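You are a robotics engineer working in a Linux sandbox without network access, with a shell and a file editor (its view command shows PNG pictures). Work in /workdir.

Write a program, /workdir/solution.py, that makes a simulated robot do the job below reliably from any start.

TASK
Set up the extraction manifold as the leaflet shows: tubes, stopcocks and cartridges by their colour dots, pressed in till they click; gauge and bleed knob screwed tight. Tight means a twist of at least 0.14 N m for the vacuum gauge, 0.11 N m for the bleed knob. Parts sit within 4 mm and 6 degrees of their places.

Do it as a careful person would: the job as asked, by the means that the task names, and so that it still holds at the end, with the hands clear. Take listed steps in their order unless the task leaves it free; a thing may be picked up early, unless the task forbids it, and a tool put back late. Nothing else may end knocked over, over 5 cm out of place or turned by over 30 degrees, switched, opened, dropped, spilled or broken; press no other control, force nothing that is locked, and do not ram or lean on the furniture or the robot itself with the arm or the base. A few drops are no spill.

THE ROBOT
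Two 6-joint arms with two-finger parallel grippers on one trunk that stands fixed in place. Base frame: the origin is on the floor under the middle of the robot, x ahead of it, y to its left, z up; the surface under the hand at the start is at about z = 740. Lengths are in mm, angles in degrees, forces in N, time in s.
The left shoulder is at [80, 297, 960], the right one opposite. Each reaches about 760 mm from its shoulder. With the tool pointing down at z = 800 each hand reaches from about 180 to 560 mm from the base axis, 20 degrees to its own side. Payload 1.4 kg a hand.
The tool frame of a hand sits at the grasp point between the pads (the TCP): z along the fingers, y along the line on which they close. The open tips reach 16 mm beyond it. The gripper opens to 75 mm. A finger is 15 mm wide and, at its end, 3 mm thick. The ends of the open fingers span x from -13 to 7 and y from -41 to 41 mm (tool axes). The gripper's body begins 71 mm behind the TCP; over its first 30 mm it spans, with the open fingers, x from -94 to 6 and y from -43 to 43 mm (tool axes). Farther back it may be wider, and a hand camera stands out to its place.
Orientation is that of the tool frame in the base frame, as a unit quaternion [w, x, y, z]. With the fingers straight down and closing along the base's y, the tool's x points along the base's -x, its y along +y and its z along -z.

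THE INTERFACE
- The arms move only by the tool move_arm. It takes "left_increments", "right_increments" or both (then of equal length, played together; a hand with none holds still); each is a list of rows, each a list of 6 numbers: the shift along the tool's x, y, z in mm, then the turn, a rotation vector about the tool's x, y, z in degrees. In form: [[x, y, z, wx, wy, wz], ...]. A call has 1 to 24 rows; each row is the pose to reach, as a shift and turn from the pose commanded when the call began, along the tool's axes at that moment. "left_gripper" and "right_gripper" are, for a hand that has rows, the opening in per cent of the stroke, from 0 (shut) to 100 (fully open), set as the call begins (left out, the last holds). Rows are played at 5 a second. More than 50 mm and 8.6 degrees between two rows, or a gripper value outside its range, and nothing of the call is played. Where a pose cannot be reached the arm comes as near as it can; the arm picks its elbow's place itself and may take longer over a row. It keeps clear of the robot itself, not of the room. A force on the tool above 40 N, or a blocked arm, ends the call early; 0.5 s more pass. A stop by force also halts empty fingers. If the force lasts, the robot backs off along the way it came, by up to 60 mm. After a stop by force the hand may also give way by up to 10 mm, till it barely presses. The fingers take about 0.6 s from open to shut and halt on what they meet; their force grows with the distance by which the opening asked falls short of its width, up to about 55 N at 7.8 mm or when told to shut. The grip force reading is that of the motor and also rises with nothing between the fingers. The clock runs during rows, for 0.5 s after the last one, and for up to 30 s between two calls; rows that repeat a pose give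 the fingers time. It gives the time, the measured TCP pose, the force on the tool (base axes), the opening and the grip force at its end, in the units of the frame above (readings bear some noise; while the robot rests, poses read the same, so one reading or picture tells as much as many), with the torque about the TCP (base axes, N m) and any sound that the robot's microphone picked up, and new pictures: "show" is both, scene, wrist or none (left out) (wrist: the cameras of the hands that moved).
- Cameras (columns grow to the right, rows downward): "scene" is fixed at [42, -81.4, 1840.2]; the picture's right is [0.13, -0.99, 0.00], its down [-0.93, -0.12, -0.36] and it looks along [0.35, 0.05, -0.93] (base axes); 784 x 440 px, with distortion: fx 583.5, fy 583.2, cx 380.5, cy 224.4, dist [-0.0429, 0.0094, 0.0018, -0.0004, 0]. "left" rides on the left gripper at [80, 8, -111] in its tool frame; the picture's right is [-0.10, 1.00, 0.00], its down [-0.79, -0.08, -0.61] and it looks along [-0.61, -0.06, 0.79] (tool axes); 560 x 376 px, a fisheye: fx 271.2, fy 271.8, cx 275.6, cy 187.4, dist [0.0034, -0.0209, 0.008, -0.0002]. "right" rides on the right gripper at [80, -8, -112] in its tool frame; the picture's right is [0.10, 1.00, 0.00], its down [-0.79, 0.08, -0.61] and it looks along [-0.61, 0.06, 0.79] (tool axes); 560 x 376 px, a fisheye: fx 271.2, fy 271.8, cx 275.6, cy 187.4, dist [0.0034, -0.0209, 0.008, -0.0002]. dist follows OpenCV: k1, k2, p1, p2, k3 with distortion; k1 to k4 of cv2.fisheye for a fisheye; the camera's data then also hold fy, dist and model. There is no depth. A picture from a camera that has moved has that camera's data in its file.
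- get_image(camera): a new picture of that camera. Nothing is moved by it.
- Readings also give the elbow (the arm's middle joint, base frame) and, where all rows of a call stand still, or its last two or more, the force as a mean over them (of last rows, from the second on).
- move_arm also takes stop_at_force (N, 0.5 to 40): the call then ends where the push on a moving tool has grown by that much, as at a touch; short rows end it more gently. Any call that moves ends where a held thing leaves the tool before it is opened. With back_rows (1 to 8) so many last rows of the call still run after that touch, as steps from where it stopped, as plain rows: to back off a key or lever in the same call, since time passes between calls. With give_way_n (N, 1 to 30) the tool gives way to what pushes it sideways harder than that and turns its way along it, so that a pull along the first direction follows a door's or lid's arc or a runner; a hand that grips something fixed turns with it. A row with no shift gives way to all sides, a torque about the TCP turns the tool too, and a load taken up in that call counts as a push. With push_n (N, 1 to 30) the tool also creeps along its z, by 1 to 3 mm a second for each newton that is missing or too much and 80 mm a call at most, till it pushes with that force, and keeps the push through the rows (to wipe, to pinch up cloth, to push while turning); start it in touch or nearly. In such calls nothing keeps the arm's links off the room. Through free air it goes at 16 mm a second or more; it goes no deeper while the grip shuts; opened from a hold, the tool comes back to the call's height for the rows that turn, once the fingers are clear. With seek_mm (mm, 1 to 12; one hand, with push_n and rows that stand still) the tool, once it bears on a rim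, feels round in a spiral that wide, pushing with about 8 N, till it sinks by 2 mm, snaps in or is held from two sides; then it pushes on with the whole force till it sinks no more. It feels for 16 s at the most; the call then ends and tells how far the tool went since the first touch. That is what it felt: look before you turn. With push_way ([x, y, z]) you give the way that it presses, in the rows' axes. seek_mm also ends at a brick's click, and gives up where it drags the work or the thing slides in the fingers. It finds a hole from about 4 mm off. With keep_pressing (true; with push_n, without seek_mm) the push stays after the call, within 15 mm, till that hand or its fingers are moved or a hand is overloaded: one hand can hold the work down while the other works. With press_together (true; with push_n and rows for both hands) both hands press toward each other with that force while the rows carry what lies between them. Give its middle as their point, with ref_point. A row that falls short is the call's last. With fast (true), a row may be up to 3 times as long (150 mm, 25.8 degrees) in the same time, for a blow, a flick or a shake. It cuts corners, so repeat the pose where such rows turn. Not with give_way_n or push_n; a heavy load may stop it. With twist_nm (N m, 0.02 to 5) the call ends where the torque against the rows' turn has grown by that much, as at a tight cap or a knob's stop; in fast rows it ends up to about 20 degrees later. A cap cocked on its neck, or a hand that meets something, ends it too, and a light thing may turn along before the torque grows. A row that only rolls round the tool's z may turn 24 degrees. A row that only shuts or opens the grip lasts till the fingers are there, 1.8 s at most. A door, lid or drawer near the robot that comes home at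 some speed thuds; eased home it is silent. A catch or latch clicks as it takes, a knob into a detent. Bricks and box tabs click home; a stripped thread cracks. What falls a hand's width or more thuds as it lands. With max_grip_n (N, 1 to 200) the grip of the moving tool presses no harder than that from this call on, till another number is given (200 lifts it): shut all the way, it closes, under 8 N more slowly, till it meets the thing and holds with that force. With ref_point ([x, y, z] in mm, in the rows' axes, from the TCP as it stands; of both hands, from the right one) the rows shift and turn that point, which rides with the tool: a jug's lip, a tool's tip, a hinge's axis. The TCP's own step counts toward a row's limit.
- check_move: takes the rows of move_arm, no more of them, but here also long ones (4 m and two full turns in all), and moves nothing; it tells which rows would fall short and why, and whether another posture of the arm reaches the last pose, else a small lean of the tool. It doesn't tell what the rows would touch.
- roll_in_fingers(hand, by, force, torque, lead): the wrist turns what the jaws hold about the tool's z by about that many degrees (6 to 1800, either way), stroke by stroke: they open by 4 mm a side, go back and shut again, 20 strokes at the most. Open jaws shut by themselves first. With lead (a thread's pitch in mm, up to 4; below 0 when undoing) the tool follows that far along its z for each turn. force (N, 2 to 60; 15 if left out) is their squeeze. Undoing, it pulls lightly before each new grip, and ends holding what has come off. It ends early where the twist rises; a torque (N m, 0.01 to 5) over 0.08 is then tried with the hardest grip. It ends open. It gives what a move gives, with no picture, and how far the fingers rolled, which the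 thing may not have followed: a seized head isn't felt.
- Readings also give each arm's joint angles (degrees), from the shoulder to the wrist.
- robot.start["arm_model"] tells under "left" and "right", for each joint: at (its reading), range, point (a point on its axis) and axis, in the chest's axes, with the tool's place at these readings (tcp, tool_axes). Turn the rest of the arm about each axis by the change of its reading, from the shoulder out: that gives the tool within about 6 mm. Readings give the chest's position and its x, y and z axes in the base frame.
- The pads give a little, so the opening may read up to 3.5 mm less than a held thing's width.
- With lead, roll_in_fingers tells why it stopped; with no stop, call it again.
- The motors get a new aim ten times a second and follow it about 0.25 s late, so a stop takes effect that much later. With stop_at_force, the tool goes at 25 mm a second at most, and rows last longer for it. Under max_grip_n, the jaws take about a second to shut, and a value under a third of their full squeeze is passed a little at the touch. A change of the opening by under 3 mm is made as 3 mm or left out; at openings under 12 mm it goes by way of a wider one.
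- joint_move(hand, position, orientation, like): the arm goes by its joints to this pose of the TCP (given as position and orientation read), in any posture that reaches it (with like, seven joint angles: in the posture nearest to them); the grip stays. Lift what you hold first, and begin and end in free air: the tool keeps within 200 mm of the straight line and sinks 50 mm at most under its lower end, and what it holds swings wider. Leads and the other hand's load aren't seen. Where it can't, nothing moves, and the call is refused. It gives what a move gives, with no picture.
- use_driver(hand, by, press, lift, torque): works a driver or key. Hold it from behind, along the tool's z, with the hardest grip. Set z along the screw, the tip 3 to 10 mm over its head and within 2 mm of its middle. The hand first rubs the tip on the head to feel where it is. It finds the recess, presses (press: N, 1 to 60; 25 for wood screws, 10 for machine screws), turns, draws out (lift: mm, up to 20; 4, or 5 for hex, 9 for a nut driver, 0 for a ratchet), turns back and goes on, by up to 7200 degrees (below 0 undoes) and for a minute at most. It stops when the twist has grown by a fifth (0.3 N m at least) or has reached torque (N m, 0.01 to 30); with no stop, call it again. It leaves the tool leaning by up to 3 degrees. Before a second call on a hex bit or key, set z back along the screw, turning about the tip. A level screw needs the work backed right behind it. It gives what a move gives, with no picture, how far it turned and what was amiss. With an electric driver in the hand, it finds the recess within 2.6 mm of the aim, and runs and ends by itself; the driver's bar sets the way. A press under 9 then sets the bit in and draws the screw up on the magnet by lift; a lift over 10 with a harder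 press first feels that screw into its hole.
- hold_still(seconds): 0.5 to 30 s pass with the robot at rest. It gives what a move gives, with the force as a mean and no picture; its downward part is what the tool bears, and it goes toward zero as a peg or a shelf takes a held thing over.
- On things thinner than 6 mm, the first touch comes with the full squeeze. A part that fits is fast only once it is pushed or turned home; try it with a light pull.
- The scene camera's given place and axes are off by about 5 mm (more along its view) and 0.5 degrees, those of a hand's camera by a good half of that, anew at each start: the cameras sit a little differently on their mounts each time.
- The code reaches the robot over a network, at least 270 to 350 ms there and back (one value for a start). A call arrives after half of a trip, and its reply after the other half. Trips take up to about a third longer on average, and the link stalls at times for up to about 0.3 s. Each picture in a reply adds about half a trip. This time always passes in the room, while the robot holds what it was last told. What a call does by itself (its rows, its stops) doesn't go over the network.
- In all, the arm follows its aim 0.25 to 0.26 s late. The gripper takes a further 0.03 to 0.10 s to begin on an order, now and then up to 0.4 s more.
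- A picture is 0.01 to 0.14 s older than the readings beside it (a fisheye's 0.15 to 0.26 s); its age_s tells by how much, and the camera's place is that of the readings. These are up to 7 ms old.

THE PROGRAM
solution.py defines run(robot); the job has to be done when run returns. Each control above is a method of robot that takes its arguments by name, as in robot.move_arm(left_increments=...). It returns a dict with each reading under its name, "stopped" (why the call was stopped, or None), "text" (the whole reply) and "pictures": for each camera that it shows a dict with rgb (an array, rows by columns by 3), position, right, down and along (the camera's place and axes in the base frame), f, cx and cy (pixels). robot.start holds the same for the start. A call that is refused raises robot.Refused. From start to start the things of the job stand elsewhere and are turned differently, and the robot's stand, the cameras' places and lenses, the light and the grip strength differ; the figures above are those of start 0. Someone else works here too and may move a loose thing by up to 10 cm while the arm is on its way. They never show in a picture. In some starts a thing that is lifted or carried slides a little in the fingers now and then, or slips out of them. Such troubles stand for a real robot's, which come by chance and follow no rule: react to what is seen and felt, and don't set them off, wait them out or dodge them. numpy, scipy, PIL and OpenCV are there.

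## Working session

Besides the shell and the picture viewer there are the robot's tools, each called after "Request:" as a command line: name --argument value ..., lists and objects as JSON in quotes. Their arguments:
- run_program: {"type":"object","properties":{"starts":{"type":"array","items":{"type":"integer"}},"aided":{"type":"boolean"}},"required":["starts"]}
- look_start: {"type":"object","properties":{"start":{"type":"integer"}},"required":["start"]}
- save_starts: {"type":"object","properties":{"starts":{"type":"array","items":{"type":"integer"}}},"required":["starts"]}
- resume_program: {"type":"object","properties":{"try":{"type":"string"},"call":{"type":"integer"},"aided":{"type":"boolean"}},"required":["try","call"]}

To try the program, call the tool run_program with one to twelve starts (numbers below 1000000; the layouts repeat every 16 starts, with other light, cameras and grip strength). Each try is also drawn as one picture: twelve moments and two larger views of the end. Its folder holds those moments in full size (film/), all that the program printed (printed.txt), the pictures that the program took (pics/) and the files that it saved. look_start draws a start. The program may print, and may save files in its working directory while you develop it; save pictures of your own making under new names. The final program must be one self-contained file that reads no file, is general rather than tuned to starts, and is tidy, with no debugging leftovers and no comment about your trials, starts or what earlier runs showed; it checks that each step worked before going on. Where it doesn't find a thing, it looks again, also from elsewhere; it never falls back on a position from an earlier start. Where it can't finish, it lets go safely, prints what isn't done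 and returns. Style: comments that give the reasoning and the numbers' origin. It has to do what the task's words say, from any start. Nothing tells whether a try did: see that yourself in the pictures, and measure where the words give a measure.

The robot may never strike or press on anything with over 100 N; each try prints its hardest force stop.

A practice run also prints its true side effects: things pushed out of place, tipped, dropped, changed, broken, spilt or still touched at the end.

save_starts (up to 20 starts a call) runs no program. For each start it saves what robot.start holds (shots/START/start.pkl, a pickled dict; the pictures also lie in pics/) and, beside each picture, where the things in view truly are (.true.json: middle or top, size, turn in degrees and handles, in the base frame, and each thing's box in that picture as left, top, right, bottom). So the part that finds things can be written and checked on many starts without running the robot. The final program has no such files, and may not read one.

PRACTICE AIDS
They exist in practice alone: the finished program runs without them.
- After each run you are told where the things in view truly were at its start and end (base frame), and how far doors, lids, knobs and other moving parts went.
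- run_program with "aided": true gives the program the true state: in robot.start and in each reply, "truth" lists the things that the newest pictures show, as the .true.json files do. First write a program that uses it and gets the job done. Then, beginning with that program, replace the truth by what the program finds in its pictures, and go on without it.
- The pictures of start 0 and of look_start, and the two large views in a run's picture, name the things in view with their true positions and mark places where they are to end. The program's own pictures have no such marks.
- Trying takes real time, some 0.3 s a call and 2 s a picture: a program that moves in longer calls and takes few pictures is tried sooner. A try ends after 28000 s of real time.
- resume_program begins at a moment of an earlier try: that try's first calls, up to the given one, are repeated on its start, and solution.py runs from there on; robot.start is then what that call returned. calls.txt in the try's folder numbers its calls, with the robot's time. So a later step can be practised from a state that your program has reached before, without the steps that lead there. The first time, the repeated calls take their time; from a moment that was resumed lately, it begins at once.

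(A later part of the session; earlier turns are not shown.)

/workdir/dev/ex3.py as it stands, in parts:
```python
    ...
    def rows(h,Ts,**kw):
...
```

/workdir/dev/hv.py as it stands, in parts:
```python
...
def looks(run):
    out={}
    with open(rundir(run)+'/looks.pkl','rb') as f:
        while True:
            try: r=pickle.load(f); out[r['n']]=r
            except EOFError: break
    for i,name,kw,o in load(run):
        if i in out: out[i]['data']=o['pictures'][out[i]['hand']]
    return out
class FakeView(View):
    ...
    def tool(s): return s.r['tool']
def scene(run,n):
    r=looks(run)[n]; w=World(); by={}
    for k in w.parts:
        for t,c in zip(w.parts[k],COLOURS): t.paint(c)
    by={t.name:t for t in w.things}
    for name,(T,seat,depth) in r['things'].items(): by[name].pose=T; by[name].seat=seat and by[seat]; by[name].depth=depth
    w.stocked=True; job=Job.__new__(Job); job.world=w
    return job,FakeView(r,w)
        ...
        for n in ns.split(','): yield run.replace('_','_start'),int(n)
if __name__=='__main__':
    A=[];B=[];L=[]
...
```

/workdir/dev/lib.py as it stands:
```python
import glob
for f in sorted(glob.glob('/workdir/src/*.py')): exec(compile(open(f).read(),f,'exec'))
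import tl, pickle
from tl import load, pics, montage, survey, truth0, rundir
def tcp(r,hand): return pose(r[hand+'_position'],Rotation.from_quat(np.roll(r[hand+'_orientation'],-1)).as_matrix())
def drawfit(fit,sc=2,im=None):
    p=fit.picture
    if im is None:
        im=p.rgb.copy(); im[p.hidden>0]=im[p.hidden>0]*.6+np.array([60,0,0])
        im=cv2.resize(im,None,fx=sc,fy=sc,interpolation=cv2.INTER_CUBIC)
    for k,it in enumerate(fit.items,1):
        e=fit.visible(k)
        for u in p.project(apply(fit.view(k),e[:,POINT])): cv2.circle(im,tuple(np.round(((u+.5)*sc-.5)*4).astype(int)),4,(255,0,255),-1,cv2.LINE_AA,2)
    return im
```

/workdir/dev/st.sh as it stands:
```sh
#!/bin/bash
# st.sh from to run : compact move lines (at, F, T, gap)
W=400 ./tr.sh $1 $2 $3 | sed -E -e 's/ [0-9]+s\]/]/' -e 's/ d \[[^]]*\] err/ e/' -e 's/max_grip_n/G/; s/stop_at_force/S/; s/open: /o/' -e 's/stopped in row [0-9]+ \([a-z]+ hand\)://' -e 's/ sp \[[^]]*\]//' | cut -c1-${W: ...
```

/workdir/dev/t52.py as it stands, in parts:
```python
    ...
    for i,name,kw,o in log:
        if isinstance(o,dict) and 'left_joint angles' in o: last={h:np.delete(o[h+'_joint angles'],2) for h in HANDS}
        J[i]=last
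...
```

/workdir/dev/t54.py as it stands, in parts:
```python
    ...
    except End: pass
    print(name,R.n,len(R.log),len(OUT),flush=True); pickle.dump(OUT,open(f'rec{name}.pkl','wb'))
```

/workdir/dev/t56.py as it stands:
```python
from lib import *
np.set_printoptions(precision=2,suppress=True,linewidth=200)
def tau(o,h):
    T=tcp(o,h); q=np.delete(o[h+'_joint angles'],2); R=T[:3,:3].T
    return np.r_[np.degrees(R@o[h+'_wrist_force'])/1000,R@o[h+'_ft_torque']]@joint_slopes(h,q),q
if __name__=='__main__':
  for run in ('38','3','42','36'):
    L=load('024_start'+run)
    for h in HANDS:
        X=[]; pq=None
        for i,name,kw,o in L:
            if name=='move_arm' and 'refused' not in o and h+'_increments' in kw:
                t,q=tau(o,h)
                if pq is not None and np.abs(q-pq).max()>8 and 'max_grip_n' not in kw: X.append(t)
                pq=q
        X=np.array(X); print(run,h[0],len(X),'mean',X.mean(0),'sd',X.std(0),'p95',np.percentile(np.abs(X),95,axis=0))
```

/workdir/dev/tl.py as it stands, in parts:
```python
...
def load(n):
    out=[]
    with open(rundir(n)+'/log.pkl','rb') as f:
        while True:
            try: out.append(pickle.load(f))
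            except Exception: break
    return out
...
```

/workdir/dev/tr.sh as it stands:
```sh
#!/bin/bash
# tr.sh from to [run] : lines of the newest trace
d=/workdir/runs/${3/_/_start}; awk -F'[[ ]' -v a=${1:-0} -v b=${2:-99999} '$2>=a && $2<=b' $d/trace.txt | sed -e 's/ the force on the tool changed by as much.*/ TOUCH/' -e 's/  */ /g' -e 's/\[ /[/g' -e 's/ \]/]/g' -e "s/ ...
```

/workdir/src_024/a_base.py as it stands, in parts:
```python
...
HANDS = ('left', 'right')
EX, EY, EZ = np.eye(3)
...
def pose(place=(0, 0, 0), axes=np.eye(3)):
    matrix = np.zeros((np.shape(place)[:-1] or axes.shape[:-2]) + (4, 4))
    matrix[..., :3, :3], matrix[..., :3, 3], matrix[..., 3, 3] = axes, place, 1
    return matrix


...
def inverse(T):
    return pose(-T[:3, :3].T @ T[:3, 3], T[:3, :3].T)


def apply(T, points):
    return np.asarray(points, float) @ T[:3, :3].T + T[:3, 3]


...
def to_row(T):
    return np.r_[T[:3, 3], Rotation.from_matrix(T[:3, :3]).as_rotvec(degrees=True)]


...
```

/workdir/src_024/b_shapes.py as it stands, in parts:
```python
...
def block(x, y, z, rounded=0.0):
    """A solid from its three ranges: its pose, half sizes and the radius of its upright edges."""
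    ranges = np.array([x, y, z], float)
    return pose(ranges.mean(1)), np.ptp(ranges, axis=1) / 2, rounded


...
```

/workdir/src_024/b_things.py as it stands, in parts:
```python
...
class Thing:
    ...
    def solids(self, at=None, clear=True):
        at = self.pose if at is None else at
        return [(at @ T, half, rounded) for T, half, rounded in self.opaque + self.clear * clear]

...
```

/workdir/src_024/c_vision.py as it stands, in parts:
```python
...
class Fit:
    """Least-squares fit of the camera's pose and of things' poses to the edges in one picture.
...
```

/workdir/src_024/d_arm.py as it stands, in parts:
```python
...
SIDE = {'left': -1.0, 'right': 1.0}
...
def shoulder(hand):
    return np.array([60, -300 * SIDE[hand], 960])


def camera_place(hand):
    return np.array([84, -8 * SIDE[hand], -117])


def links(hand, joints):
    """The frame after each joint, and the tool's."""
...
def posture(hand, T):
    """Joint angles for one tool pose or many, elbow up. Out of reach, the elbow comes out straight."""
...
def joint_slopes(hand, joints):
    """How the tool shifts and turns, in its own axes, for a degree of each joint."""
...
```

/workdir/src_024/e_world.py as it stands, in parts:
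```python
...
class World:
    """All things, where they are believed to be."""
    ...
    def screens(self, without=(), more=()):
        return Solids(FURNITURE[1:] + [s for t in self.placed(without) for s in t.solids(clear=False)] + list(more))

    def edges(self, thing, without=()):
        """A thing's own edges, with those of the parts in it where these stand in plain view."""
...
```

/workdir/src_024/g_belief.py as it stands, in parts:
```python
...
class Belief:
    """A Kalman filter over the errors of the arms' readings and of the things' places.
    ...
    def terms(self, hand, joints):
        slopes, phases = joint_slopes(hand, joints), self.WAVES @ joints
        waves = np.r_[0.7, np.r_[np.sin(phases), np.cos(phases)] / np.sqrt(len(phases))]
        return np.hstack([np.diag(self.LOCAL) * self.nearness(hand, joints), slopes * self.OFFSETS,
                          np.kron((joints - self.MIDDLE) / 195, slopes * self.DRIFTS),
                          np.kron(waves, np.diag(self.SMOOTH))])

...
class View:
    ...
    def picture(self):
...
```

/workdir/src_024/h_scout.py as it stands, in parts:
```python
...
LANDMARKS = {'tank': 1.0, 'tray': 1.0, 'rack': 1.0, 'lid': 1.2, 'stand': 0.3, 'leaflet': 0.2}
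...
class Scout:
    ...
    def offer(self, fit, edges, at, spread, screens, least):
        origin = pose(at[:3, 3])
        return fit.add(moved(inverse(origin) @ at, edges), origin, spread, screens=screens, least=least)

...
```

```bash
cd /workdir/dev
cat > t58.py <<'E'
# information of each picture about camera and things
from hv import *
import hv
def recs(name):
    R=pickle.load(open(f'rec{name}.pkl','rb'))
    for i,_,kw,o in load('024_start'+name):
        if i in R: R[i]['data']=o['pictures'][R[i]['hand']]
    return R
if __name__=='__main__':
  for name in sys.argv[1:]:
    R=recs(name); hv.looks=lambda run:R; out=[]
    for n in sorted(R):
        job,v=scene(name,n); r=R[n]; w=job.world; by={t.name:t for t in w.things}
        fit=Fit(v.picture(),v.tool(),r['mount'],[3,3,3,1,1,1]); screens=w.screens(more=v.load.solids(v.tool()@v.hold,False) if v.load else ()); keys=[]
        for nm,ver in r['seen']:
            t=by[nm]
            if t.pose is not None and t.kind in LANDMARKS and job.offer(fit,w.edges(t),t.pose,(2,2,.7,.3,.3,.7),screens,.55): keys.append((nm,ver,t.pose,fit.last['count']))
        if keys:
            s=np.concatenate(fit.spreads); C=np.linalg.inv(fit.covariance); p=C@fit.rows.ravel(); C=C-np.eye(len(s))
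            out.append(dict(n=n,hand=r['hand'],q=r['q'],read=r['read'],tool=r['tool'],load=r['load'],keys=keys,C=C/np.outer(s,s),p=p/s))
    pickle.dump(out,open(f'inf{name}.pkl','wb')); print(name,len(out),flush=True)
E
export OMP_NUM_THREADS=1; (python t58.py 42 3 5 12 33 36 > o1.txt 2>&1 &) ; time python t58.py 34 38 39 41 43 46 2>&1 | tail -3; sleep 5; cat o1.txt | tail -3
```

```text
41 102
43 116
46 104
12 66
33 110
36 111
real	1m24.524s
user	1m23.539s
sys	0m0.395s
```

```bash
cd /workdir/dev; cat > t59.py <<'E'
from lib import *
from t56 import tau
import sys,os
np.set_printoptions(precision=2,suppress=True,linewidth=200)
NAMES='42 3 5 12 33 36 34 38 39 41 43 46'.split()
def grav(hand,q):
    F=links(hand,q); ax=np.array([f[:3,k] for f,k in zip(F,(2,1,1,1,2,0))]); ax[[0,4,5]]*=SIDE[hand]*np.array([[1],[-1],[1]]); g=np.zeros(6)
    for k,m,c in ((1,1.2,(0,0,132)),(2,.9,(120,0,55)),(3,.45,(60,0,30)),(6,1.0,(-40,0,-110))):
        p=apply(F[k],c)
        for j in range(min(k,5)+1): g[j]+=np.cross(p-F[j][:3,3],-9.81*m*EZ)@ax[j]/1000
    return g
def dataset():
    if os.path.exists('ds.pkl'): return pickle.load(open('ds.pkl','rb'))
    D={}
    for name in NAMES:
        I=pickle.load(open(f'inf{name}.pkl','rb')); T={}; last={}; pq={}; dirs={h:np.zeros(6) for h in HANDS}
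        for i,nm,kw,o in load('024_start'+name):
            if 'left_joint angles' in o:
                last={h:tau(o,h) for h in HANDS}
                for h in HANDS:
                    if h in pq: dirs={**dirs,h:np.clip(dirs[h]+(last[h][1]-pq[h])/.5,-1,1)}
                    pq[h]=last[h][1]
            T[i]=last,dirs
        for r in I: r['tau']=T[r['n']][0][r['hand']][0]; r['dir']=T[r['n']][1][r['hand']]; r['g']=grav(r['hand'],r['q']); r['S']=joint_slopes(r['hand'],r['q']); r['e']=to_row(inverse(r['read'])@r['tool'])
        D[name]=I
    pickle.dump(D,open('ds.pkl','wb')); return D
MID=np.array([10,35,110,0,90,0])
def feats(r):
    S,q,g=r['S'],r['q'],r['g']; G={}
    for j in range(6):
        s=S[:,j:j+1]; a=np.radians(q[j]); G[f'c{j+1}']=s; G[f'lin{j+1}']=s*np.radians(q-MID)[j]
        for k in (1,2,3,5): G[f'h{k}_{j+1}']=s*np.array([np.sin(k*a),np.cos(k*a)])
        if j: G[f'g{j+1}']=s*g[j]; G[f'b{j+1}']=s*np.tanh(g[j]/(.1 if j<5 else .02))
        G[f'd{j+1}']=s*r['dir'][j]; G[f't{j+1}']=s*r['tau'][j]
    R=r['read'][:3,:3].T; lever=r['read'][:3,3]-shoulder(r['hand'])
    G['toolp']=np.eye(6)[:,:3]; G['toolr']=np.vstack([np.radians(np.cross(np.eye(3),-camera_place(r['hand']))).T,np.eye(3)]); G['tcpr']=np.eye(6)[:,3:]
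    G['basep']=np.vstack([R,0*R]); G['baser']=np.vstack([R@np.radians(np.cross(np.eye(3),lever)).T,R])
    return G
def build(I,feats,loc=(.4,.08),tl=(.3,.3,.2,.1,.1,.1)):
    keys={}
    for r in I:
        for nm,ver,T,c in r['keys']: keys.setdefault((nm,ver),T)
    kl=list(keys); rows=[]
    for r in I:
        G=feats(r); F=np.hstack(list(G.values())); grp=sum(([k]*v.shape[1] for k,v in G.items()),[]); m=F.shape[1]
        A=np.zeros((len(r['p']),2*m+6*len(kl))); y0=np.zeros(len(r['p'])); h=HANDS.index(r['hand']); A[:6,h*m:h*m+m]=F; y0[:6]=r['e']
        for k,(nm,ver,T,c) in enumerate(r['keys'],1):
            i=2*m+6*kl.index((nm,ver)); T0=keys[nm,ver]; A[6*k:6*k+6,i:i+6]=np.eye(6); y0[6*k:6*k+6]=np.r_[T[:3,3]-T0[:3,3],Rotation.from_matrix(T[:3,:3]@T0[:3,:3].T).as_rotvec(degrees=True)]
        l,U=np.linalg.eigh(r['C']); ok=l>1e-3; H=np.sqrt(l[ok])[:,None]*U[:,ok].T; z=U[:,ok].T@r['p']/np.sqrt(l[ok])+H@y0
        sl=np.r_[np.repeat(loc,3),np.concatenate([np.array(tl)*(4 if nm=='leaflet' else 1) for nm,*_ in r['keys']])]
        Lc=np.linalg.cholesky(np.eye(ok.sum())+H*sl**2@H.T); rows.append((np.linalg.solve(Lc,H@A),np.linalg.solve(Lc,z),np.log(np.diag(Lc)).sum(),A,y0,r))
    tp=np.concatenate([(30,30,.5,.15,.15,8) if abs(T[2,3]-740)<1.5 and k[0]!='leaflet' else (30,30,5,3,3,8) for k,T in keys.items()])
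    return rows,grp,tp
def solve(B,sd,it=25,mean=None):
    grp=np.array(B[0][1]*2); W=[np.ones(len(b[0])) for b in B]
    N=[[(A.T@A,A.T@z) for A,z,*_ in b[0]] for b in B] if 0 else None
    for t in range(it):
        num={k:0 for k in sd}; den={k:0 for k in sd}; ev=0; X=[]; chi=[]
        for (rows,_,tp),w in zip(B,W):
            s=np.r_[[sd[k] for k in grp],tp]; A=np.vstack([a[0]*np.sqrt(v) for a,v in zip(rows,w)])*s; z=np.concatenate([a[1]*np.sqrt(v) for a,v in zip(rows,w)])
            P=np.eye(len(s))+A.T@A; Cv=np.linalg.inv(P); x=Cv@(A.T@z); X.append(x*s)
            c=np.array([((a[1]-a[0]@(x*s))**2).sum() for a in rows]); d=np.array([len(a[1]) for a in rows]); chi.append(np.median(c/d))
            ev+=-.5*((w*c).sum()+x@x+np.linalg.slogdet(P)[1])-sum(a[2] for a in rows)+.5*(d*np.log(w)).sum(); w[:]=np.minimum(1,1.5*d/c)
            for k in sd: i=np.flatnonzero(grp==k); num[k]+=((x*s)[i]**2).sum(); den[k]+=(1-np.diag(Cv)[i]).sum()
        sd={k:max(np.sqrt(num[k]/max(den[k],1e-9)),1e-3) for k in sd}
    return sd,ev,X,np.array(chi)
if __name__=='__main__':
    D=dataset(); B=[build(I,feats) for I in D.values()]; sd={k:.3 for k in B[0][1]}
    sd,ev,X,chi=solve(B,sd); print('ev',round(ev),'chi',chi); grp=np.array(B[0][1]); m=len(grp); Wm=np.array([x[h*m:h*m+m] for x in X for h in (0,1)])
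    print(' '.join(f'{k}:{v:.2f}'+(f'(m{Wm[:,grp==k].mean():.2f})' if (grp==k).sum()==1 else '') for k,v in sd.items() if v>.015))
E
time OMP_NUM_THREADS=2 python t59.py
```

```text
ev -22701 chi [0.65 0.75 0.25 0.47 0.42 0.51 0.71 0.56 0.33 0.38 0.43 0.62]
c1:0.60(m-0.04) lin1:0.07(m0.02) h1_1:0.10 h5_1:0.02 d1:0.11(m-0.11) t1:0.03(m0.01) c2:0.44(m0.22) lin2:0.31(m0.24) h1_2:0.04 h5_2:0.03 g2:0.02(m0.01) b2:0.44(m0.22) d2:0.02(m-0.01) t2:0.02(m0.00) c3:0.30(m0.14) lin3:0.09(m-0.03) h1_3:0.03 h2_3:0.03 h3_3:0.03 g3:0.06(m0.02) b3:0.30(m0.14) c4:2.29(m0.37) lin4:0.13(m0.02) h1_4:0.06 h5_4:0.02 g4:0.45(m0.41) b4:0.17(m0.13) t4:0.04(m-0.01) c5:1.61(m-0.36) h1_5:0.19 h2_5:0.19 h3_5:0.05 h5_5:0.05 g5:0.36(m0.10) b5:0.14(m0.07) d5:0.02(m-0.01) c6:2.00(m-0.42) h2_6:0.03 h3_6:0.02 toolp:0.73 toolr:0.14 tcpr:0.07 basep:3.05 baser:0.73
real	0m6.016s
user	0m8.090s
sys	0m0.388s
```

```bash
cd /workdir/dev; cat > t60.py <<'E'
from t59 import *
D=dataset()
b=Belief(World())
def old(r): return {'all':b.terms(r['hand'],r['q'])[:,6:]}
def pick(names,extra=lambda r:{}):
    def f(r):
        if 'G' not in r: r['G']=feats(r)
        return {**{k:r['G'][k] for k in names.split()},**extra(r)}
    return f
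def go(tag,f,show=True,**k):
    B=[build(I,f,**k) for I in D.values()]; sd,ev,X,chi=solve(B,{k:.5 for k in B[0][1]},10); grp=np.array(B[0][1]); m=len(grp); Wm=np.array([x[h*m:h*m+m] for x in X for h in (0,1)])
    print(tag,k or '',round(ev),'chi %.2f'%np.median(chi),' '.join(f'{k}:{v:.2f}'+(f'({Wm[:,grp==k].mean():.2f})' if (grp==k).sum()==1 else '') for k,v in sd.items() if show),flush=True); return B,X,Wm,grp
C='c1 c2 c3 c4 c5 c6 '
def base(r):
    G=r['G']; return {'bxy':G['basep'][:,:2],'bz':G['basep'][:,2:],'rx':G['baser'][:,:1],'ry':G['baser'][:,1:2],'tx':G['toolp'][:,:1],'ty':G['toolp'][:,1:2],'tz':G['toolp'][:,2:]}
if __name__=='__main__':
    go('old',old); go('old',old,loc=(1,.15))
    go('A',pick(C+'d1 g2 g3 g4 b4 g5 b5 g6 b6 toolr',base))
    go('noBase',pick(C+'d1 g2 g3 g4 b4 g5 b5 toolr toolp'))
    go('B',pick(C+'d1 g2 g3 g4 b4 g5 b5 toolr lin1 lin2 lin3 lin4 lin5 lin6 h1_5 h2_5',base))
    for loc in ((.2,.08),(.4,.04),(.6,.08),(.4,.12)): go('A',pick(C+'d1 g2 g3 g4 b4 g5 b5 toolr',base),False,loc=loc)
    for s in (.5,2): go('A',pick(C+'d1 g2 g3 g4 b4 g5 b5 toolr',base),False,tl=s*np.array((.3,.3,.2,.1,.1,.1)))
E
time OMP_NUM_THREADS=2 python t60.py
```

```text
old  -24467 chi 0.53 all:1.01
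old {'loc': (1, 0.15)} -25097 chi 0.40 all:0.82
A  -22770 chi 0.52 c1:0.73(-0.11) c2:0.42(0.17) c3:0.43(0.27) c4:2.35(0.46) c5:1.61(-0.39) c6:2.00(-0.44) d1:0.11(-0.11) g2:0.05(0.05) g3:0.02(-0.00) g4:0.35(0.34) b4:0.17(0.13) g5:0.73(0.42) b5:0.19(0.12) g6:0.06(0.00) b6:0.08(0.01) toolr:0.13 bxy:5.57 bz:3.14(-2.17) rx:0.18(-0.03) ry:1.02(-0.94) tx:0.39(0.23) ty:0.04(0.00) tz:1.44(-1.12)
noBase  -25645 chi 0.78 c1:1.13(-0.10) c2:0.63(-0.42) c3:0.59(0.34) c4:2.27(0.72) c5:1.52(-0.32) c6:1.95(-0.46) d1:0.11(-0.10) g2:0.08(0.08) g3:0.06(-0.02) g4:0.31(0.28) b4:0.20(0.12) g5:0.82(0.34) b5:0.18(0.09) toolr:0.16 toolp:1.65
B  -22725 chi 0.52 c1:0.86(-0.13) c2:0.56(0.37) c3:0.48(0.34) c4:2.31(0.39) c5:1.63(-0.37) c6:2.00(-0.44) d1:0.11(-0.11) g2:0.03(0.02) g3:0.05(0.01) g4:0.41(0.38) b4:0.17(0.13) g5:0.57(0.17) b5:0.17(0.09) toolr:0.15 lin1:0.11(0.07) lin2:0.31(0.23) lin3:0.06(-0.02) lin4:0.10(0.02) lin5:0.09(-0.01) lin6:0.02(-0.00) h1_5:0.18 h2_5:0.19 bxy:4.89 bz:2.89(-2.02) rx:0.18(-0.03) ry:1.01(-0.94) tx:0.54(0.38) ty:0.04(0.00) tz:1.35(-0.98)
A {'loc': (0.2, 0.08)} -23136 chi 0.60 
A {'loc': (0.4, 0.04)} -22638 chi 0.57 
A {'loc': (0.6, 0.08)} -22819 chi 0.49 
A {'loc': (0.4, 0.12)} -23074 chi 0.49 
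A {'tl': array([0.15, 0.15, 0.1 , 0.05, 0.05, 0.05])} -22521 chi 0.71 
A {'tl': array([0.6, 0.6, 0.4, 0.2, 0.2, 0.2])} -24918 chi 0.31 
real	0m11.154s
user	0m19.168s
sys	0m0.288s
```

```bash
cd /workdir/dev; cat > t61.py <<'E'
from t60 import *
K=dict(loc=(.4,.05),tl=np.array((.2,.2,.13,.06,.06,.06)))
def hand_torque(r,c):
    f=r['read'][:3,:3].T@-EZ; return np.r_[np.degrees(f),np.cross(c,f)]@r['S']/100
def ex(c=(-40,0,-110),wd=.1,more=lambda r:{}):
    def f(r):
        g=hand_torque(r,c); S=r['S']
        return {**{f'g{j+1}':S[:,j:j+1]*g[j] for j in (1,2,3,4)},**{f'b{j+1}':S[:,j:j+1]*np.tanh(g[j]/wd) for j in (3,4,5)},**base(r),**more(r)}
    return f
if __name__=='__main__':
  for c in ((-40,0,-110),(-30,0,-110),(-20,0,-110),(-44,0,-130),(-30,0,-70)): go(c,pick(C+'d1 toolr',ex(c)),False,**K)
  for wd in (.01,.03,.06,.2): go(wd,pick(C+'d1 toolr',ex((-36,0,-110),wd)),False,**K)
  B,X,Wm,grp=go('x',pick(C+'d1 toolr',ex()),**K)
  for k in ('bxy','bz','rx','ry','c1','d1','g4','b4','g5','b5','tz','tx'): v=Wm[:,grp==k]; print(k,'mean',v.mean(0),'sd',v.std(0),'l-r',(v[::2]-v[1::2]).mean(0),(v[::2]-v[1::2]).std(0))
E
time OMP_NUM_THREADS=2 python t61.py | sed "s/{'loc.*}//"
```

```text
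(-40, 0, -110)  -22425 chi 0.73 
(-30, 0, -110)  -22463 chi 0.75 
(-20, 0, -110)  -22562 chi 0.76 
(-44, 0, -130)  -22401 chi 0.73 
(-30, 0, -70)  -22488 chi 0.74 
0.01  -22493 chi 0.74 
0.03  -22472 chi 0.74 
0.06  -22448 chi 0.74 
0.2  -22445 chi 0.74 
x  -22425 chi 0.73 c1:0.70(-0.10) c2:0.40(0.11) c3:0.47(0.31) c4:2.40(0.64) c5:1.61(-0.38) c6:2.00(-0.45) d1:0.11(-0.11) toolr:0.13 g2:0.14(0.13) g3:0.07(-0.04) g4:0.32(0.30) g5:0.68(0.44) b4:0.11(0.09) b5:0.18(0.11) b6:0.66(0.04) bxy:7.93 bz:3.44(-2.59) rx:0.18(-0.03) ry:1.04(-0.97) tx:0.36(0.15) ty:0.08(0.01) tz:1.55(-1.24)
bxy mean [ 2.96 -3.23] sd [5.77 6.95] l-r [0.06 0.92] [7.59 3.67]
bz mean [-2.59] sd [2.11] l-r [0.13] [3.45]
rx mean [-0.03] sd [0.17] l-r [0.14] [0.27]
ry mean [-0.97] sd [0.37] l-r [-0.22] [0.44]
c1 mean [-0.1] sd [0.61] l-r [0.03] [1.01]
d1 mean [-0.11] sd [0.02] l-r [-0.03] [0.03]
g4 mean [0.3] sd [0.1] l-r [0.11] [0.11]
b4 mean [0.09] sd [0.05] l-r [-0.] [0.06]
g5 mean [0.44] sd [0.4] l-r [-0.22] [0.46]
b5 mean [0.11] sd [0.13] l-r [0.17] [0.08]
tz mean [-1.24] sd [0.83] l-r [0.59] [1.19]
tx mean [0.15] sd [0.26] l-r [-0.21] [0.42]
real	0m8.270s
user	0m12.193s
sys	0m0.387s
```

```bash
cd /workdir/dev; cat > t62.py <<'E'
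from t61 import *
def mis(r):
    F=links(r['hand'],r['q']); R=F[6][:3,:3].T; G={}
    for k,axs in ((0,(0,)),(1,(0,2)),(2,(0,2)),(3,(0,)),(4,(1,)),(5,(1,2))):
        for a in axs: ax=F[k][:3,a]; G[f'm{k+1}{"xyz"[a]}']=np.r_[R@np.radians(np.cross(ax,F[6][:3,3]-F[k][:3,3])),R@ax][:,None]
    for k,a in ((0,0),(0,1),(1,2),(2,0),(3,0),(3,2)): G[f'l{k+1}{"xyz"[a]}']=np.r_[R@F[k][:3,a],0,0,0][:,None]
    return G
c=(-44,0,-130)
go('mis',pick(C+'d1 toolr',ex(c,.1,mis)),**K)
def few(r,extra=()):
    g=hand_torque(r,c); S=r['S']; G=r['G']; m=mis(r)
    return dict(g2=S[:,1:2]*g[1],g45=S[:,3:5]@(g[3:5,None]),b45=S[:,3:5]@np.tanh(g[3:5,None]/.1),bp=G['basep'],rx=G['baser'][:,:1],ry=G['baser'][:,1:2],tp=G['toolp'],**{k:m[k] for k in extra})
go('few',pick(C+'d1 toolr',few),**K)
go('few+',pick(C+'d1 d2 d3 d4 d5 d6 t1 t2 t3 t4 t5 toolr',few),**K)
E
time OMP_NUM_THREADS=2 python t62.py | sed "s/{'loc.*}//"
```

```text
mis  -22262 chi 0.66 c1:0.78(-0.18) c2:0.43(0.12) c3:0.46(0.23) c4:2.38(0.62) c5:1.62(-0.35) c6:2.00(-0.46) d1:0.11(-0.11) toolr:0.15 g2:0.14(0.13) g3:0.04(-0.01) g4:0.42(0.39) g5:0.92(0.28) b4:0.13(0.10) b5:0.26(0.19) b6:0.00(0.00) bxy:9.68 bz:2.88(-2.16) rx:0.19(-0.01) ry:1.02(-0.96) tx:0.50(0.28) ty:0.21(0.02) tz:1.57(-1.19) m1x:0.13(-0.03) m2x:0.10(-0.01) m2z:0.06(0.01) m3x:0.05(-0.00) m3z:0.08(0.01) m4x:0.11(0.00) m5y:0.09(0.01) m6y:0.05(-0.01) m6z:0.00(-0.00) l1x:1.30(-0.73) l1y:0.65(-0.01) l2z:0.89(0.01) l3x:0.59(0.24) l4x:0.98(0.30) l4z:0.80(0.51)
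few  -22487 chi 0.74 c1:0.69(-0.10) c2:0.47(0.22) c3:0.42(0.21) c4:2.37(0.55) c5:1.60(-0.38) c6:1.99(-0.42) d1:0.11(-0.11) toolr:0.14 g2:0.12(0.12) g45:0.34(0.32) b45:0.18(0.16) bp:5.04 rx:0.18(-0.02) ry:1.05(-0.98) tp:0.86
few+  -22417 chi 0.73 c1:0.71(-0.10) c2:0.47(0.22) c3:0.41(0.21) c4:2.38(0.55) c5:1.60(-0.38) c6:1.99(-0.42) d1:0.11(-0.11) d2:0.02(-0.01) d3:0.01(0.00) d4:0.01(0.00) d5:0.03(-0.01) d6:0.02(-0.01) t1:0.05(0.02) t2:0.04(0.01) t3:0.02(-0.01) t4:0.04(-0.01) t5:0.01(0.00) toolr:0.14 g2:0.12(0.12) g45:0.34(0.32) b45:0.18(0.16) bp:5.01 rx:0.18(-0.02) ry:1.05(-0.98) tp:0.85
real	0m4.226s
user	0m5.539s
sys	0m0.104s
```

```bash
cd /workdir/dev; cat > t63.py <<'E'
from t61 import *
c=(-44,0,-130)
def adj(F,T):
    A=inverse(T)@F; R=A[:3,:3]; return np.block([[R,np.radians(np.cross(A[:3,3],R.T)).T],[0*R,R]])
def model(key):
  def f(r):
    g=hand_torque(r,c); S=r['S']; F=links(r['hand'],r['q']); A=[adj(x,F[6]) for x in [pose(shoulder(r['hand']))]+F]
    return dict(d=S[:,:1]*r[key],g2=S[:,1:2]*g[1],g45=S[:,3:5]*g[3:5],b45=S[:,3:5]*np.tanh(g[3:5]/.1),bp=A[0][:,:3],rx=A[0][:,3:4],ry=A[0][:,4:5],lp=np.hstack([a[:,:3] for a in A[1:]]),lr=np.hstack([a[:,3:] for a in A[1:]]))
  return f
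WS=(.03,.06,.11,.16,.25,.5,1)
for name,I in D.items():
    T={}; pq={}; dirs={h:np.zeros(len(WS)) for h in HANDS}; by={r['n']:r for r in I}
    for i,nm,kw,o in load('024_start'+name):
        now={h:posture(h,tcp(o,h))[0] for h in HANDS} if 'left_position' in o else {by[i]['hand']:by[i]['q'][0]} if i in by else {}
        for h,q in now.items(): dirs[h]=np.clip(dirs[h]+(q-pq.get(h,q))/np.array(WS),-1,1); pq[h]=q
        if i in by: by[i].update(zip(WS,dirs[by[i]['hand']]))
for w in WS: go(w,pick(C,model(w)),w==.11,**K)
for loc in ((.2,.05),(.3,.03),(.3,.05)): go(w,pick(C,model(.11)),False,loc=loc,tl=K['tl'])
E
time OMP_NUM_THREADS=2 python t63.py | sed "s/, 'tl.*}//"
```

```text
0.03 {'loc': (0.4, 0.05) -23314 chi 0.78 
0.06 {'loc': (0.4, 0.05) -22504 chi 0.68 
0.11 {'loc': (0.4, 0.05) -22068 chi 0.65 c1:0.91(-0.20) c2:0.35(0.09) c3:0.39(0.21) c4:2.34(0.60) c5:1.61(-0.33) c6:1.99(-0.42) d:0.13(-0.13) g2:0.14(0.14) g45:0.49 b45:0.19 bp:4.89 rx:0.17(-0.02) ry:1.03(-0.97) lp:0.63 lr:0.10
0.16 {'loc': (0.4, 0.05) -22020 chi 0.64 
0.25 {'loc': (0.4, 0.05) -22095 chi 0.66 
0.5 {'loc': (0.4, 0.05) -22329 chi 0.68 
1 {'loc': (0.4, 0.05) -22524 chi 0.66 
1 {'loc': (0.2, 0.05) -22513 chi 0.72 
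1 {'loc': (0.3, 0.03) -22185 chi 0.70 
1 {'loc': (0.3, 0.05) -22178 chi 0.68 
real	0m16.720s
user	0m22.365s
sys	0m0.803s
```

```bash
cd /workdir; ls; ls src dev | head -150; wc -l src/*.py; cat src/a_base.py src/d_arm.py
```

```text
dev
pics
runs
shots
solution.py
src
src_023
src_024
start0
v
dev:
ba0.py
ba1.pkl
ba1.py
ba2.py
bag.py
bodyrows.pkl
cams4.pkl
dry.py
ds.pkl
e1.py
e2.py
ed.py
err.pkl
ex1.py
ex2.py
ex3.py
ex4.py
full0.pkl
full1.pkl
full10.pkl
full11.pkl
full12.pkl
full13.pkl
full14.pkl
full15.pkl
full2.pkl
full3.pkl
full4.pkl
full5.pkl
full6.pkl
full7.pkl
full8.pkl
full9.pkl
harness.py
hv.py
inf12.pkl
inf3.pkl
inf33.pkl
inf34.pkl
inf36.pkl
inf38.pkl
inf39.pkl
inf41.pkl
inf42.pkl
inf43.pkl
inf46.pkl
inf5.pkl
kin.py
lay.py
lay0.pkl
lay1.pkl
lay10.pkl
lay11.pkl
lay12.pkl
lay13.pkl
lay14.pkl
lay15.pkl
lay2.pkl
lay3.pkl
lay4.pkl
lay5.pkl
lay6.pkl
lay7.pkl
lay8.pkl
lay9.pkl
lg.py
lib.py
logrobot.py
m1.py
m2.py
mk.sh
mo.py
o1.txt
o2.txt
obs0.pkl
obs1.pkl
ov.sh
pl.py
rec12.pkl
rec3.pkl
rec33.pkl
rec34.pkl
rec36.pkl
rec38.pkl
rec39.pkl
rec41.pkl
rec42.pkl
rec43.pkl
rec46.pkl
rec5.pkl
rp.py
src_old1
st.sh
sub.py
t1.py
t10.py
t11.py
t12.py
t13.py
t14.py
t15.py
t16.py
t17.py
t18.py
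t19.py
t2.py
t20.py
t21.py
t22.py
t23.py
t24.py
t25.py
t26.py
t27.py
t3.py
t30.py
t31.py
t32.py
t33.py
t34.py
t35.py
t4.py
t40.py
t41.py
t42.py
t43.py
t44.py
t45.py
t46.py
t47.py
t5.py
t50.py
t51.py
t52.py
t53.py
t54.py
t55.py
t56.py
t57.py
t58.py
t59.py
t6.py
t60.py
t61.py
t62.py
t63.py
t7.py
t8.py
   103 src/a_base.py
   135 src/b_shapes.py
   156 src/b_things.py
   318 src/c_vision.py
   133 src/d_arm.py
    75 src/e_world.py
   425 src/f_plan.py
   239 src/g_belief.py
   335 src/h_scout.py
   218 src/i_hands.py
   175 src/j_job.py
  2312 total
"""Sets up the extraction manifold with two arms.

Every thing has a model: edges that the cameras match, and solids that the hands keep clear of.
A hand's picture gives the true place of that hand among the things, so each grip and each
insertion is aimed from a picture taken just before it. Lengths are in mm, angles in degrees.
"""
import contextlib
import functools
import itertools
from types import SimpleNamespace

import cv2
import numpy as np
from scipy.ndimage import maximum_filter, minimum_filter
from scipy.optimize import linear_sum_assignment
from scipy.sparse.csgraph import dijkstra
from scipy.spatial.transform import Rotation

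BENCH = 740.0
HANDS = ('left', 'right')
EX, EY, EZ = np.eye(3)


class Trouble(Exception):
    """A step that did not work out."""


class Impasse(Trouble):
    """A step that will not work out by trying it again at once."""


# ---------------------------------------------------------------- poses

def turn(axis, angle):
    """Rotation matrix about the axis 0, 1 or 2. This and the next two also work on arrays."""
    c, s = np.cos(np.radians(angle)), np.sin(np.radians(angle))
    i, j = (axis + 1) % 3, (axis + 2) % 3
    matrix = np.zeros(np.shape(angle) + (3, 3))
    matrix[..., axis, axis] = 1
    matrix[..., i, i] = matrix[..., j, j] = c
    matrix[..., i, j], matrix[..., j, i] = -s, s
    return matrix


def pose(place=(0, 0, 0), axes=np.eye(3)):
    matrix = np.zeros((np.shape(place)[:-1] or axes.shape[:-2]) + (4, 4))
    matrix[..., :3, :3], matrix[..., :3, 3], matrix[..., 3, 3] = axes, place, 1
    return matrix


def spun(axis, angle, place=(0, 0, 0)):
    return pose(place, turn(axis, angle))


def inverse(T):
    return pose(-T[:3, :3].T @ T[:3, 3], T[:3, :3].T)


def apply(T, points):
    return np.asarray(points, float) @ T[:3, :3].T + T[:3, 3]


def from_row(row):
    """Pose of a shift and a rotation vector, as in a row of move_arm."""
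    return pose(row[:3], Rotation.from_rotvec(row[3:], degrees=True).as_matrix())


def to_row(T):
    return np.r_[T[:3, 3], Rotation.from_matrix(T[:3, :3]).as_rotvec(degrees=True)]


def nudged(T, row):
    """A pose shifted, and turned about its own origin, by a row in the base's axes."""
    return pose(T[:3, 3] + row[:3], from_row(row)[:3, :3] @ T[:3, :3])


def apart(A, B):
    """Distance and angle between two poses."""
    row = to_row(inverse(A) @ B)
    return np.linalg.norm(row[:3]), np.linalg.norm(row[3:])


def unit(v):
    return v / (np.linalg.norm(v, axis=-1, keepdims=True) + 1e-12)


def heading(v):
    return np.degrees(np.arctan2(v[1], v[0]))


def angle_between(a, b):
    return np.degrees(np.arccos(np.clip(unit(a) @ unit(b), -1, 1)))


def raised(T, height):
    return pose((0, 0, height)) @ T


def tool_pose(place, azimuth, lean):
    """Fingers down, closing level, their tips swung forward by lean toward the azimuth."""
    return pose(place, turn(2, azimuth) @ turn(1, 180 - lean))


# ---------------------------------------------------------------- the arm and its shape

# Lengths and ranges as in robot.start['arm_model'], without the third joint, which is fixed.
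# The elbow and the wrist's yaw stop short of the postures in which they lose a direction, and the
# roll short of its end by what its reading may be off.
SIDE = {'left': -1.0, 'right': 1.0}
LIMITS = np.array([[-148, 173], [-88, 118], [28, 175], [-88, 88], [12, 168], [-115, 115.0]])
UPPER_ARM, FOREARM, WRIST, HAND, OFFSET = 264.0, (245.0, 60.0), 74.0, 166.3, 44.0
STROKE, PAD_GIVE = 75.0, 4.0
# How hard each joint pulls toward its aim, in N m a radian, from pressing on fixed things.
STIFFNESS = np.array([400, 400, 350, 10, 10, 10])


def shoulder(hand):
    return np.array([60, -300 * SIDE[hand], 960])


def camera_place(hand):
    return np.array([84, -8 * SIDE[hand], -117])


def links(hand, joints):
    """The frame after each joint, and the tool's."""
    side = SIDE[hand]
    return list(itertools.accumulate([
        spun(2, side * joints[0], shoulder(hand)), spun(1, joints[1], (20, 0, 0)),
        spun(1, joints[2] - 90, (0, 0, UPPER_ARM)), spun(1, joints[3], (FOREARM[0], 0, FOREARM[1])),
        spun(2, side * (90 - joints[4]), (WRIST, 0, 0)), spun(0, side * joints[5]),
        spun(1, 90, (HAND, 0, -OFFSET))], np.matmul))


def posture(hand, T):
    """Joint angles for one tool pose or many, elbow up. Out of reach, the elbow comes out straight."""
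    side = SIDE[hand]
    x, y, z = np.moveaxis(T[..., :3, 3] - HAND * T[..., :3, 2] - OFFSET * T[..., :3, 0] - shoulder(hand), -1, 0)
    swing = np.arctan2(y, x)
    axes = turn(2, -np.degrees(swing)) @ T[..., :3, :3]
    yaw = np.arcsin(np.clip(axes[..., 1, 2], -1, 1))
    pitch = np.arctan2(-axes[..., 2, 2], axes[..., 0, 2])
    roll = np.arctan2(axes[..., 1, 0], axes[..., 1, 1])
    out, up = np.hypot(x, y) - 20 - WRIST * np.cos(pitch), z + WRIST * np.sin(pitch)
    fore = np.hypot(*FOREARM)
    bend = np.arccos(np.clip((out ** 2 + up ** 2 - UPPER_ARM ** 2 - fore ** 2) / (2 * UPPER_ARM * fore), -1, 1))
    lift = np.arctan2(out, up) - np.arctan2(fore * np.sin(bend), UPPER_ARM + fore * np.cos(bend))
    elbow = bend + np.arctan2(*FOREARM[::-1])
    angles = side * swing, lift, elbow, pitch - lift - elbow + np.pi / 2, np.pi / 2 - side * yaw, side * roll
    return np.degrees(np.stack(angles, -1))


def leeway(joints):
    """How far each joint is from the nearer end of its range."""
    return np.minimum(joints - LIMITS[:, 0], LIMITS[:, 1] - joints)


def joint_slopes(hand, joints):
    """How the tool shifts and turns, in its own axes, for a degree of each joint."""
    frames = links(hand, joints)
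    axes = np.array([frame_[:3, k] for frame_, k in zip(frames, (2, 1, 1, 1, 2, 0))])
    axes[[0, 4, 5]] *= SIDE[hand] * np.array([[1], [-1], [1]])
    levers = frames[6][:3, 3] - np.array([frame_[:3, 3] for frame_ in frames[:6]])
    return np.hstack([np.radians(np.cross(axes, levers)) @ frames[6][:3, :3], axes @ frames[6][:3, :3]]).T


def straining(hand, T, force, point):
    """The aim at which a tool that is held at T pushes with a force, given in the base's axes, on a point."""
    joints = posture(hand, T)
    force = T[:3, :3].T @ force
    wrench = np.r_[np.degrees(force), np.cross(point, force)] / 1000
    return links(hand, joints + np.degrees(wrench @ joint_slopes(hand, joints) / STIFFNESS))[6]


def finger_points():
    """The skin of a finger from its pad at y = 0, as the other hand's camera showed it: a wedge."""
    points = []
    for z in (16, 13, 10, 6, 2, -2, -7, -12, -18, -24, -30, -36, -43, -50, -56, -62):
        far = np.interp(z, (-62, -47, 16), (-94, -58, -7))
        thick = np.interp(z, (-46, -35, -24, -4, 16), (26, 19, 13, 6.5, 2.7))
        xs = np.linspace(far, 7.5, int((7.5 - far) / (4 if z > -10 else 7)) + 2)
        points += [(x, y, z) for x in xs for y in (0, thick)]
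        points += [(x, y, z) for x in (far, 7.5) for y in np.arange(5, thick - 2, 6)]
    return np.array(points)


def finger_outline():
    """The open fingers' outline as their own camera sees it: slanted back, outer side, tip."""
    edges = []
    for side in (1, -1):
        for start, end, inward, step in (((-8.9, 37.35, 12), (-41.4, 37.35, -36), EY, 3),
                                         ((8.4, 38.7, 12), (8.5, 43.5, -15), -EY, 2.5),
                                         ((8.5, 43.5, -15), (8.7, 55.7, -45), -EY, 2.5),
                                         ((5.6, 38.1, 16), (5.6, 39.4, 16), -EX - EZ, 1)):
            mirror = np.array([1, side, 1])
            edges.append(line(mirror * start, mirror * end, mirror * inward, -LIGHT, step, least=-1))
    return np.vstack(edges)


def box_points(x, y, z, step):
    axes = [np.linspace(low, high, int((high - low) / step) + 2) for low, high in (x, y, z)]
    points = np.stack(np.meshgrid(*axes), -1).reshape(-1, 3)
    return points[((points == points.min(0)) | (points == points.max(0))).any(1)]


def balls(start, end, radius):
    count = int(np.linalg.norm(np.subtract(end, start)) / radius * 1.5) + 1
    return np.column_stack([np.linspace(start, end, count), np.full(count, radius)])


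FINGER = finger_points()
BODY = box_points((-94, 6), (-43, 43), (-92, -62), 11)
# The forearm and the wrist's motors, in the frames of their links.
ARM_BALLS = {2: np.vstack([balls((0, 0, 0), (60, 0, 60), 50), balls((60, 0, 60), (245, 0, 60), 45)]),
             3: np.vstack([balls((10, 0, 0), (74, 0, 0), 42), balls((68, 0, 40), (68, 0, 72), 42)])}


def skin(solids):
    """Points on the surface of these solids, as balls without a radius."""
    parts = []
    for T, half, rounded in solids:
        points = box_points(*zip(-half, half), 12 if half.max() > 60 else 7)
        if rounded:
            points[:, :2] *= rounded / np.maximum(np.hypot(*points[:, :2].T), rounded)[:, None]
        parts.append(apply(T, points))
    return np.pad(np.vstack(parts), ((0, 0), (0, 1)))


@functools.cache
def hand_balls(hand, gap):
    """The hand as small and large balls; the small ones grow away from the tips, whose place is known best."""
    points = np.vstack([FINGER + (0, gap / 2, 0), FINGER * (1, -1, 1) - (0, gap / 2, 0), BODY])
    camera = camera_place(hand)
    return (np.column_stack([points, np.clip((6 - points[:, 2]) * 0.04, 0, 4)]),
            np.vstack([balls((-OFFSET, 0, -110), (-OFFSET, 0, -180), 38), balls((-10, 0, -117), camera, 11),
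                       balls(camera, camera, 26)]))
```

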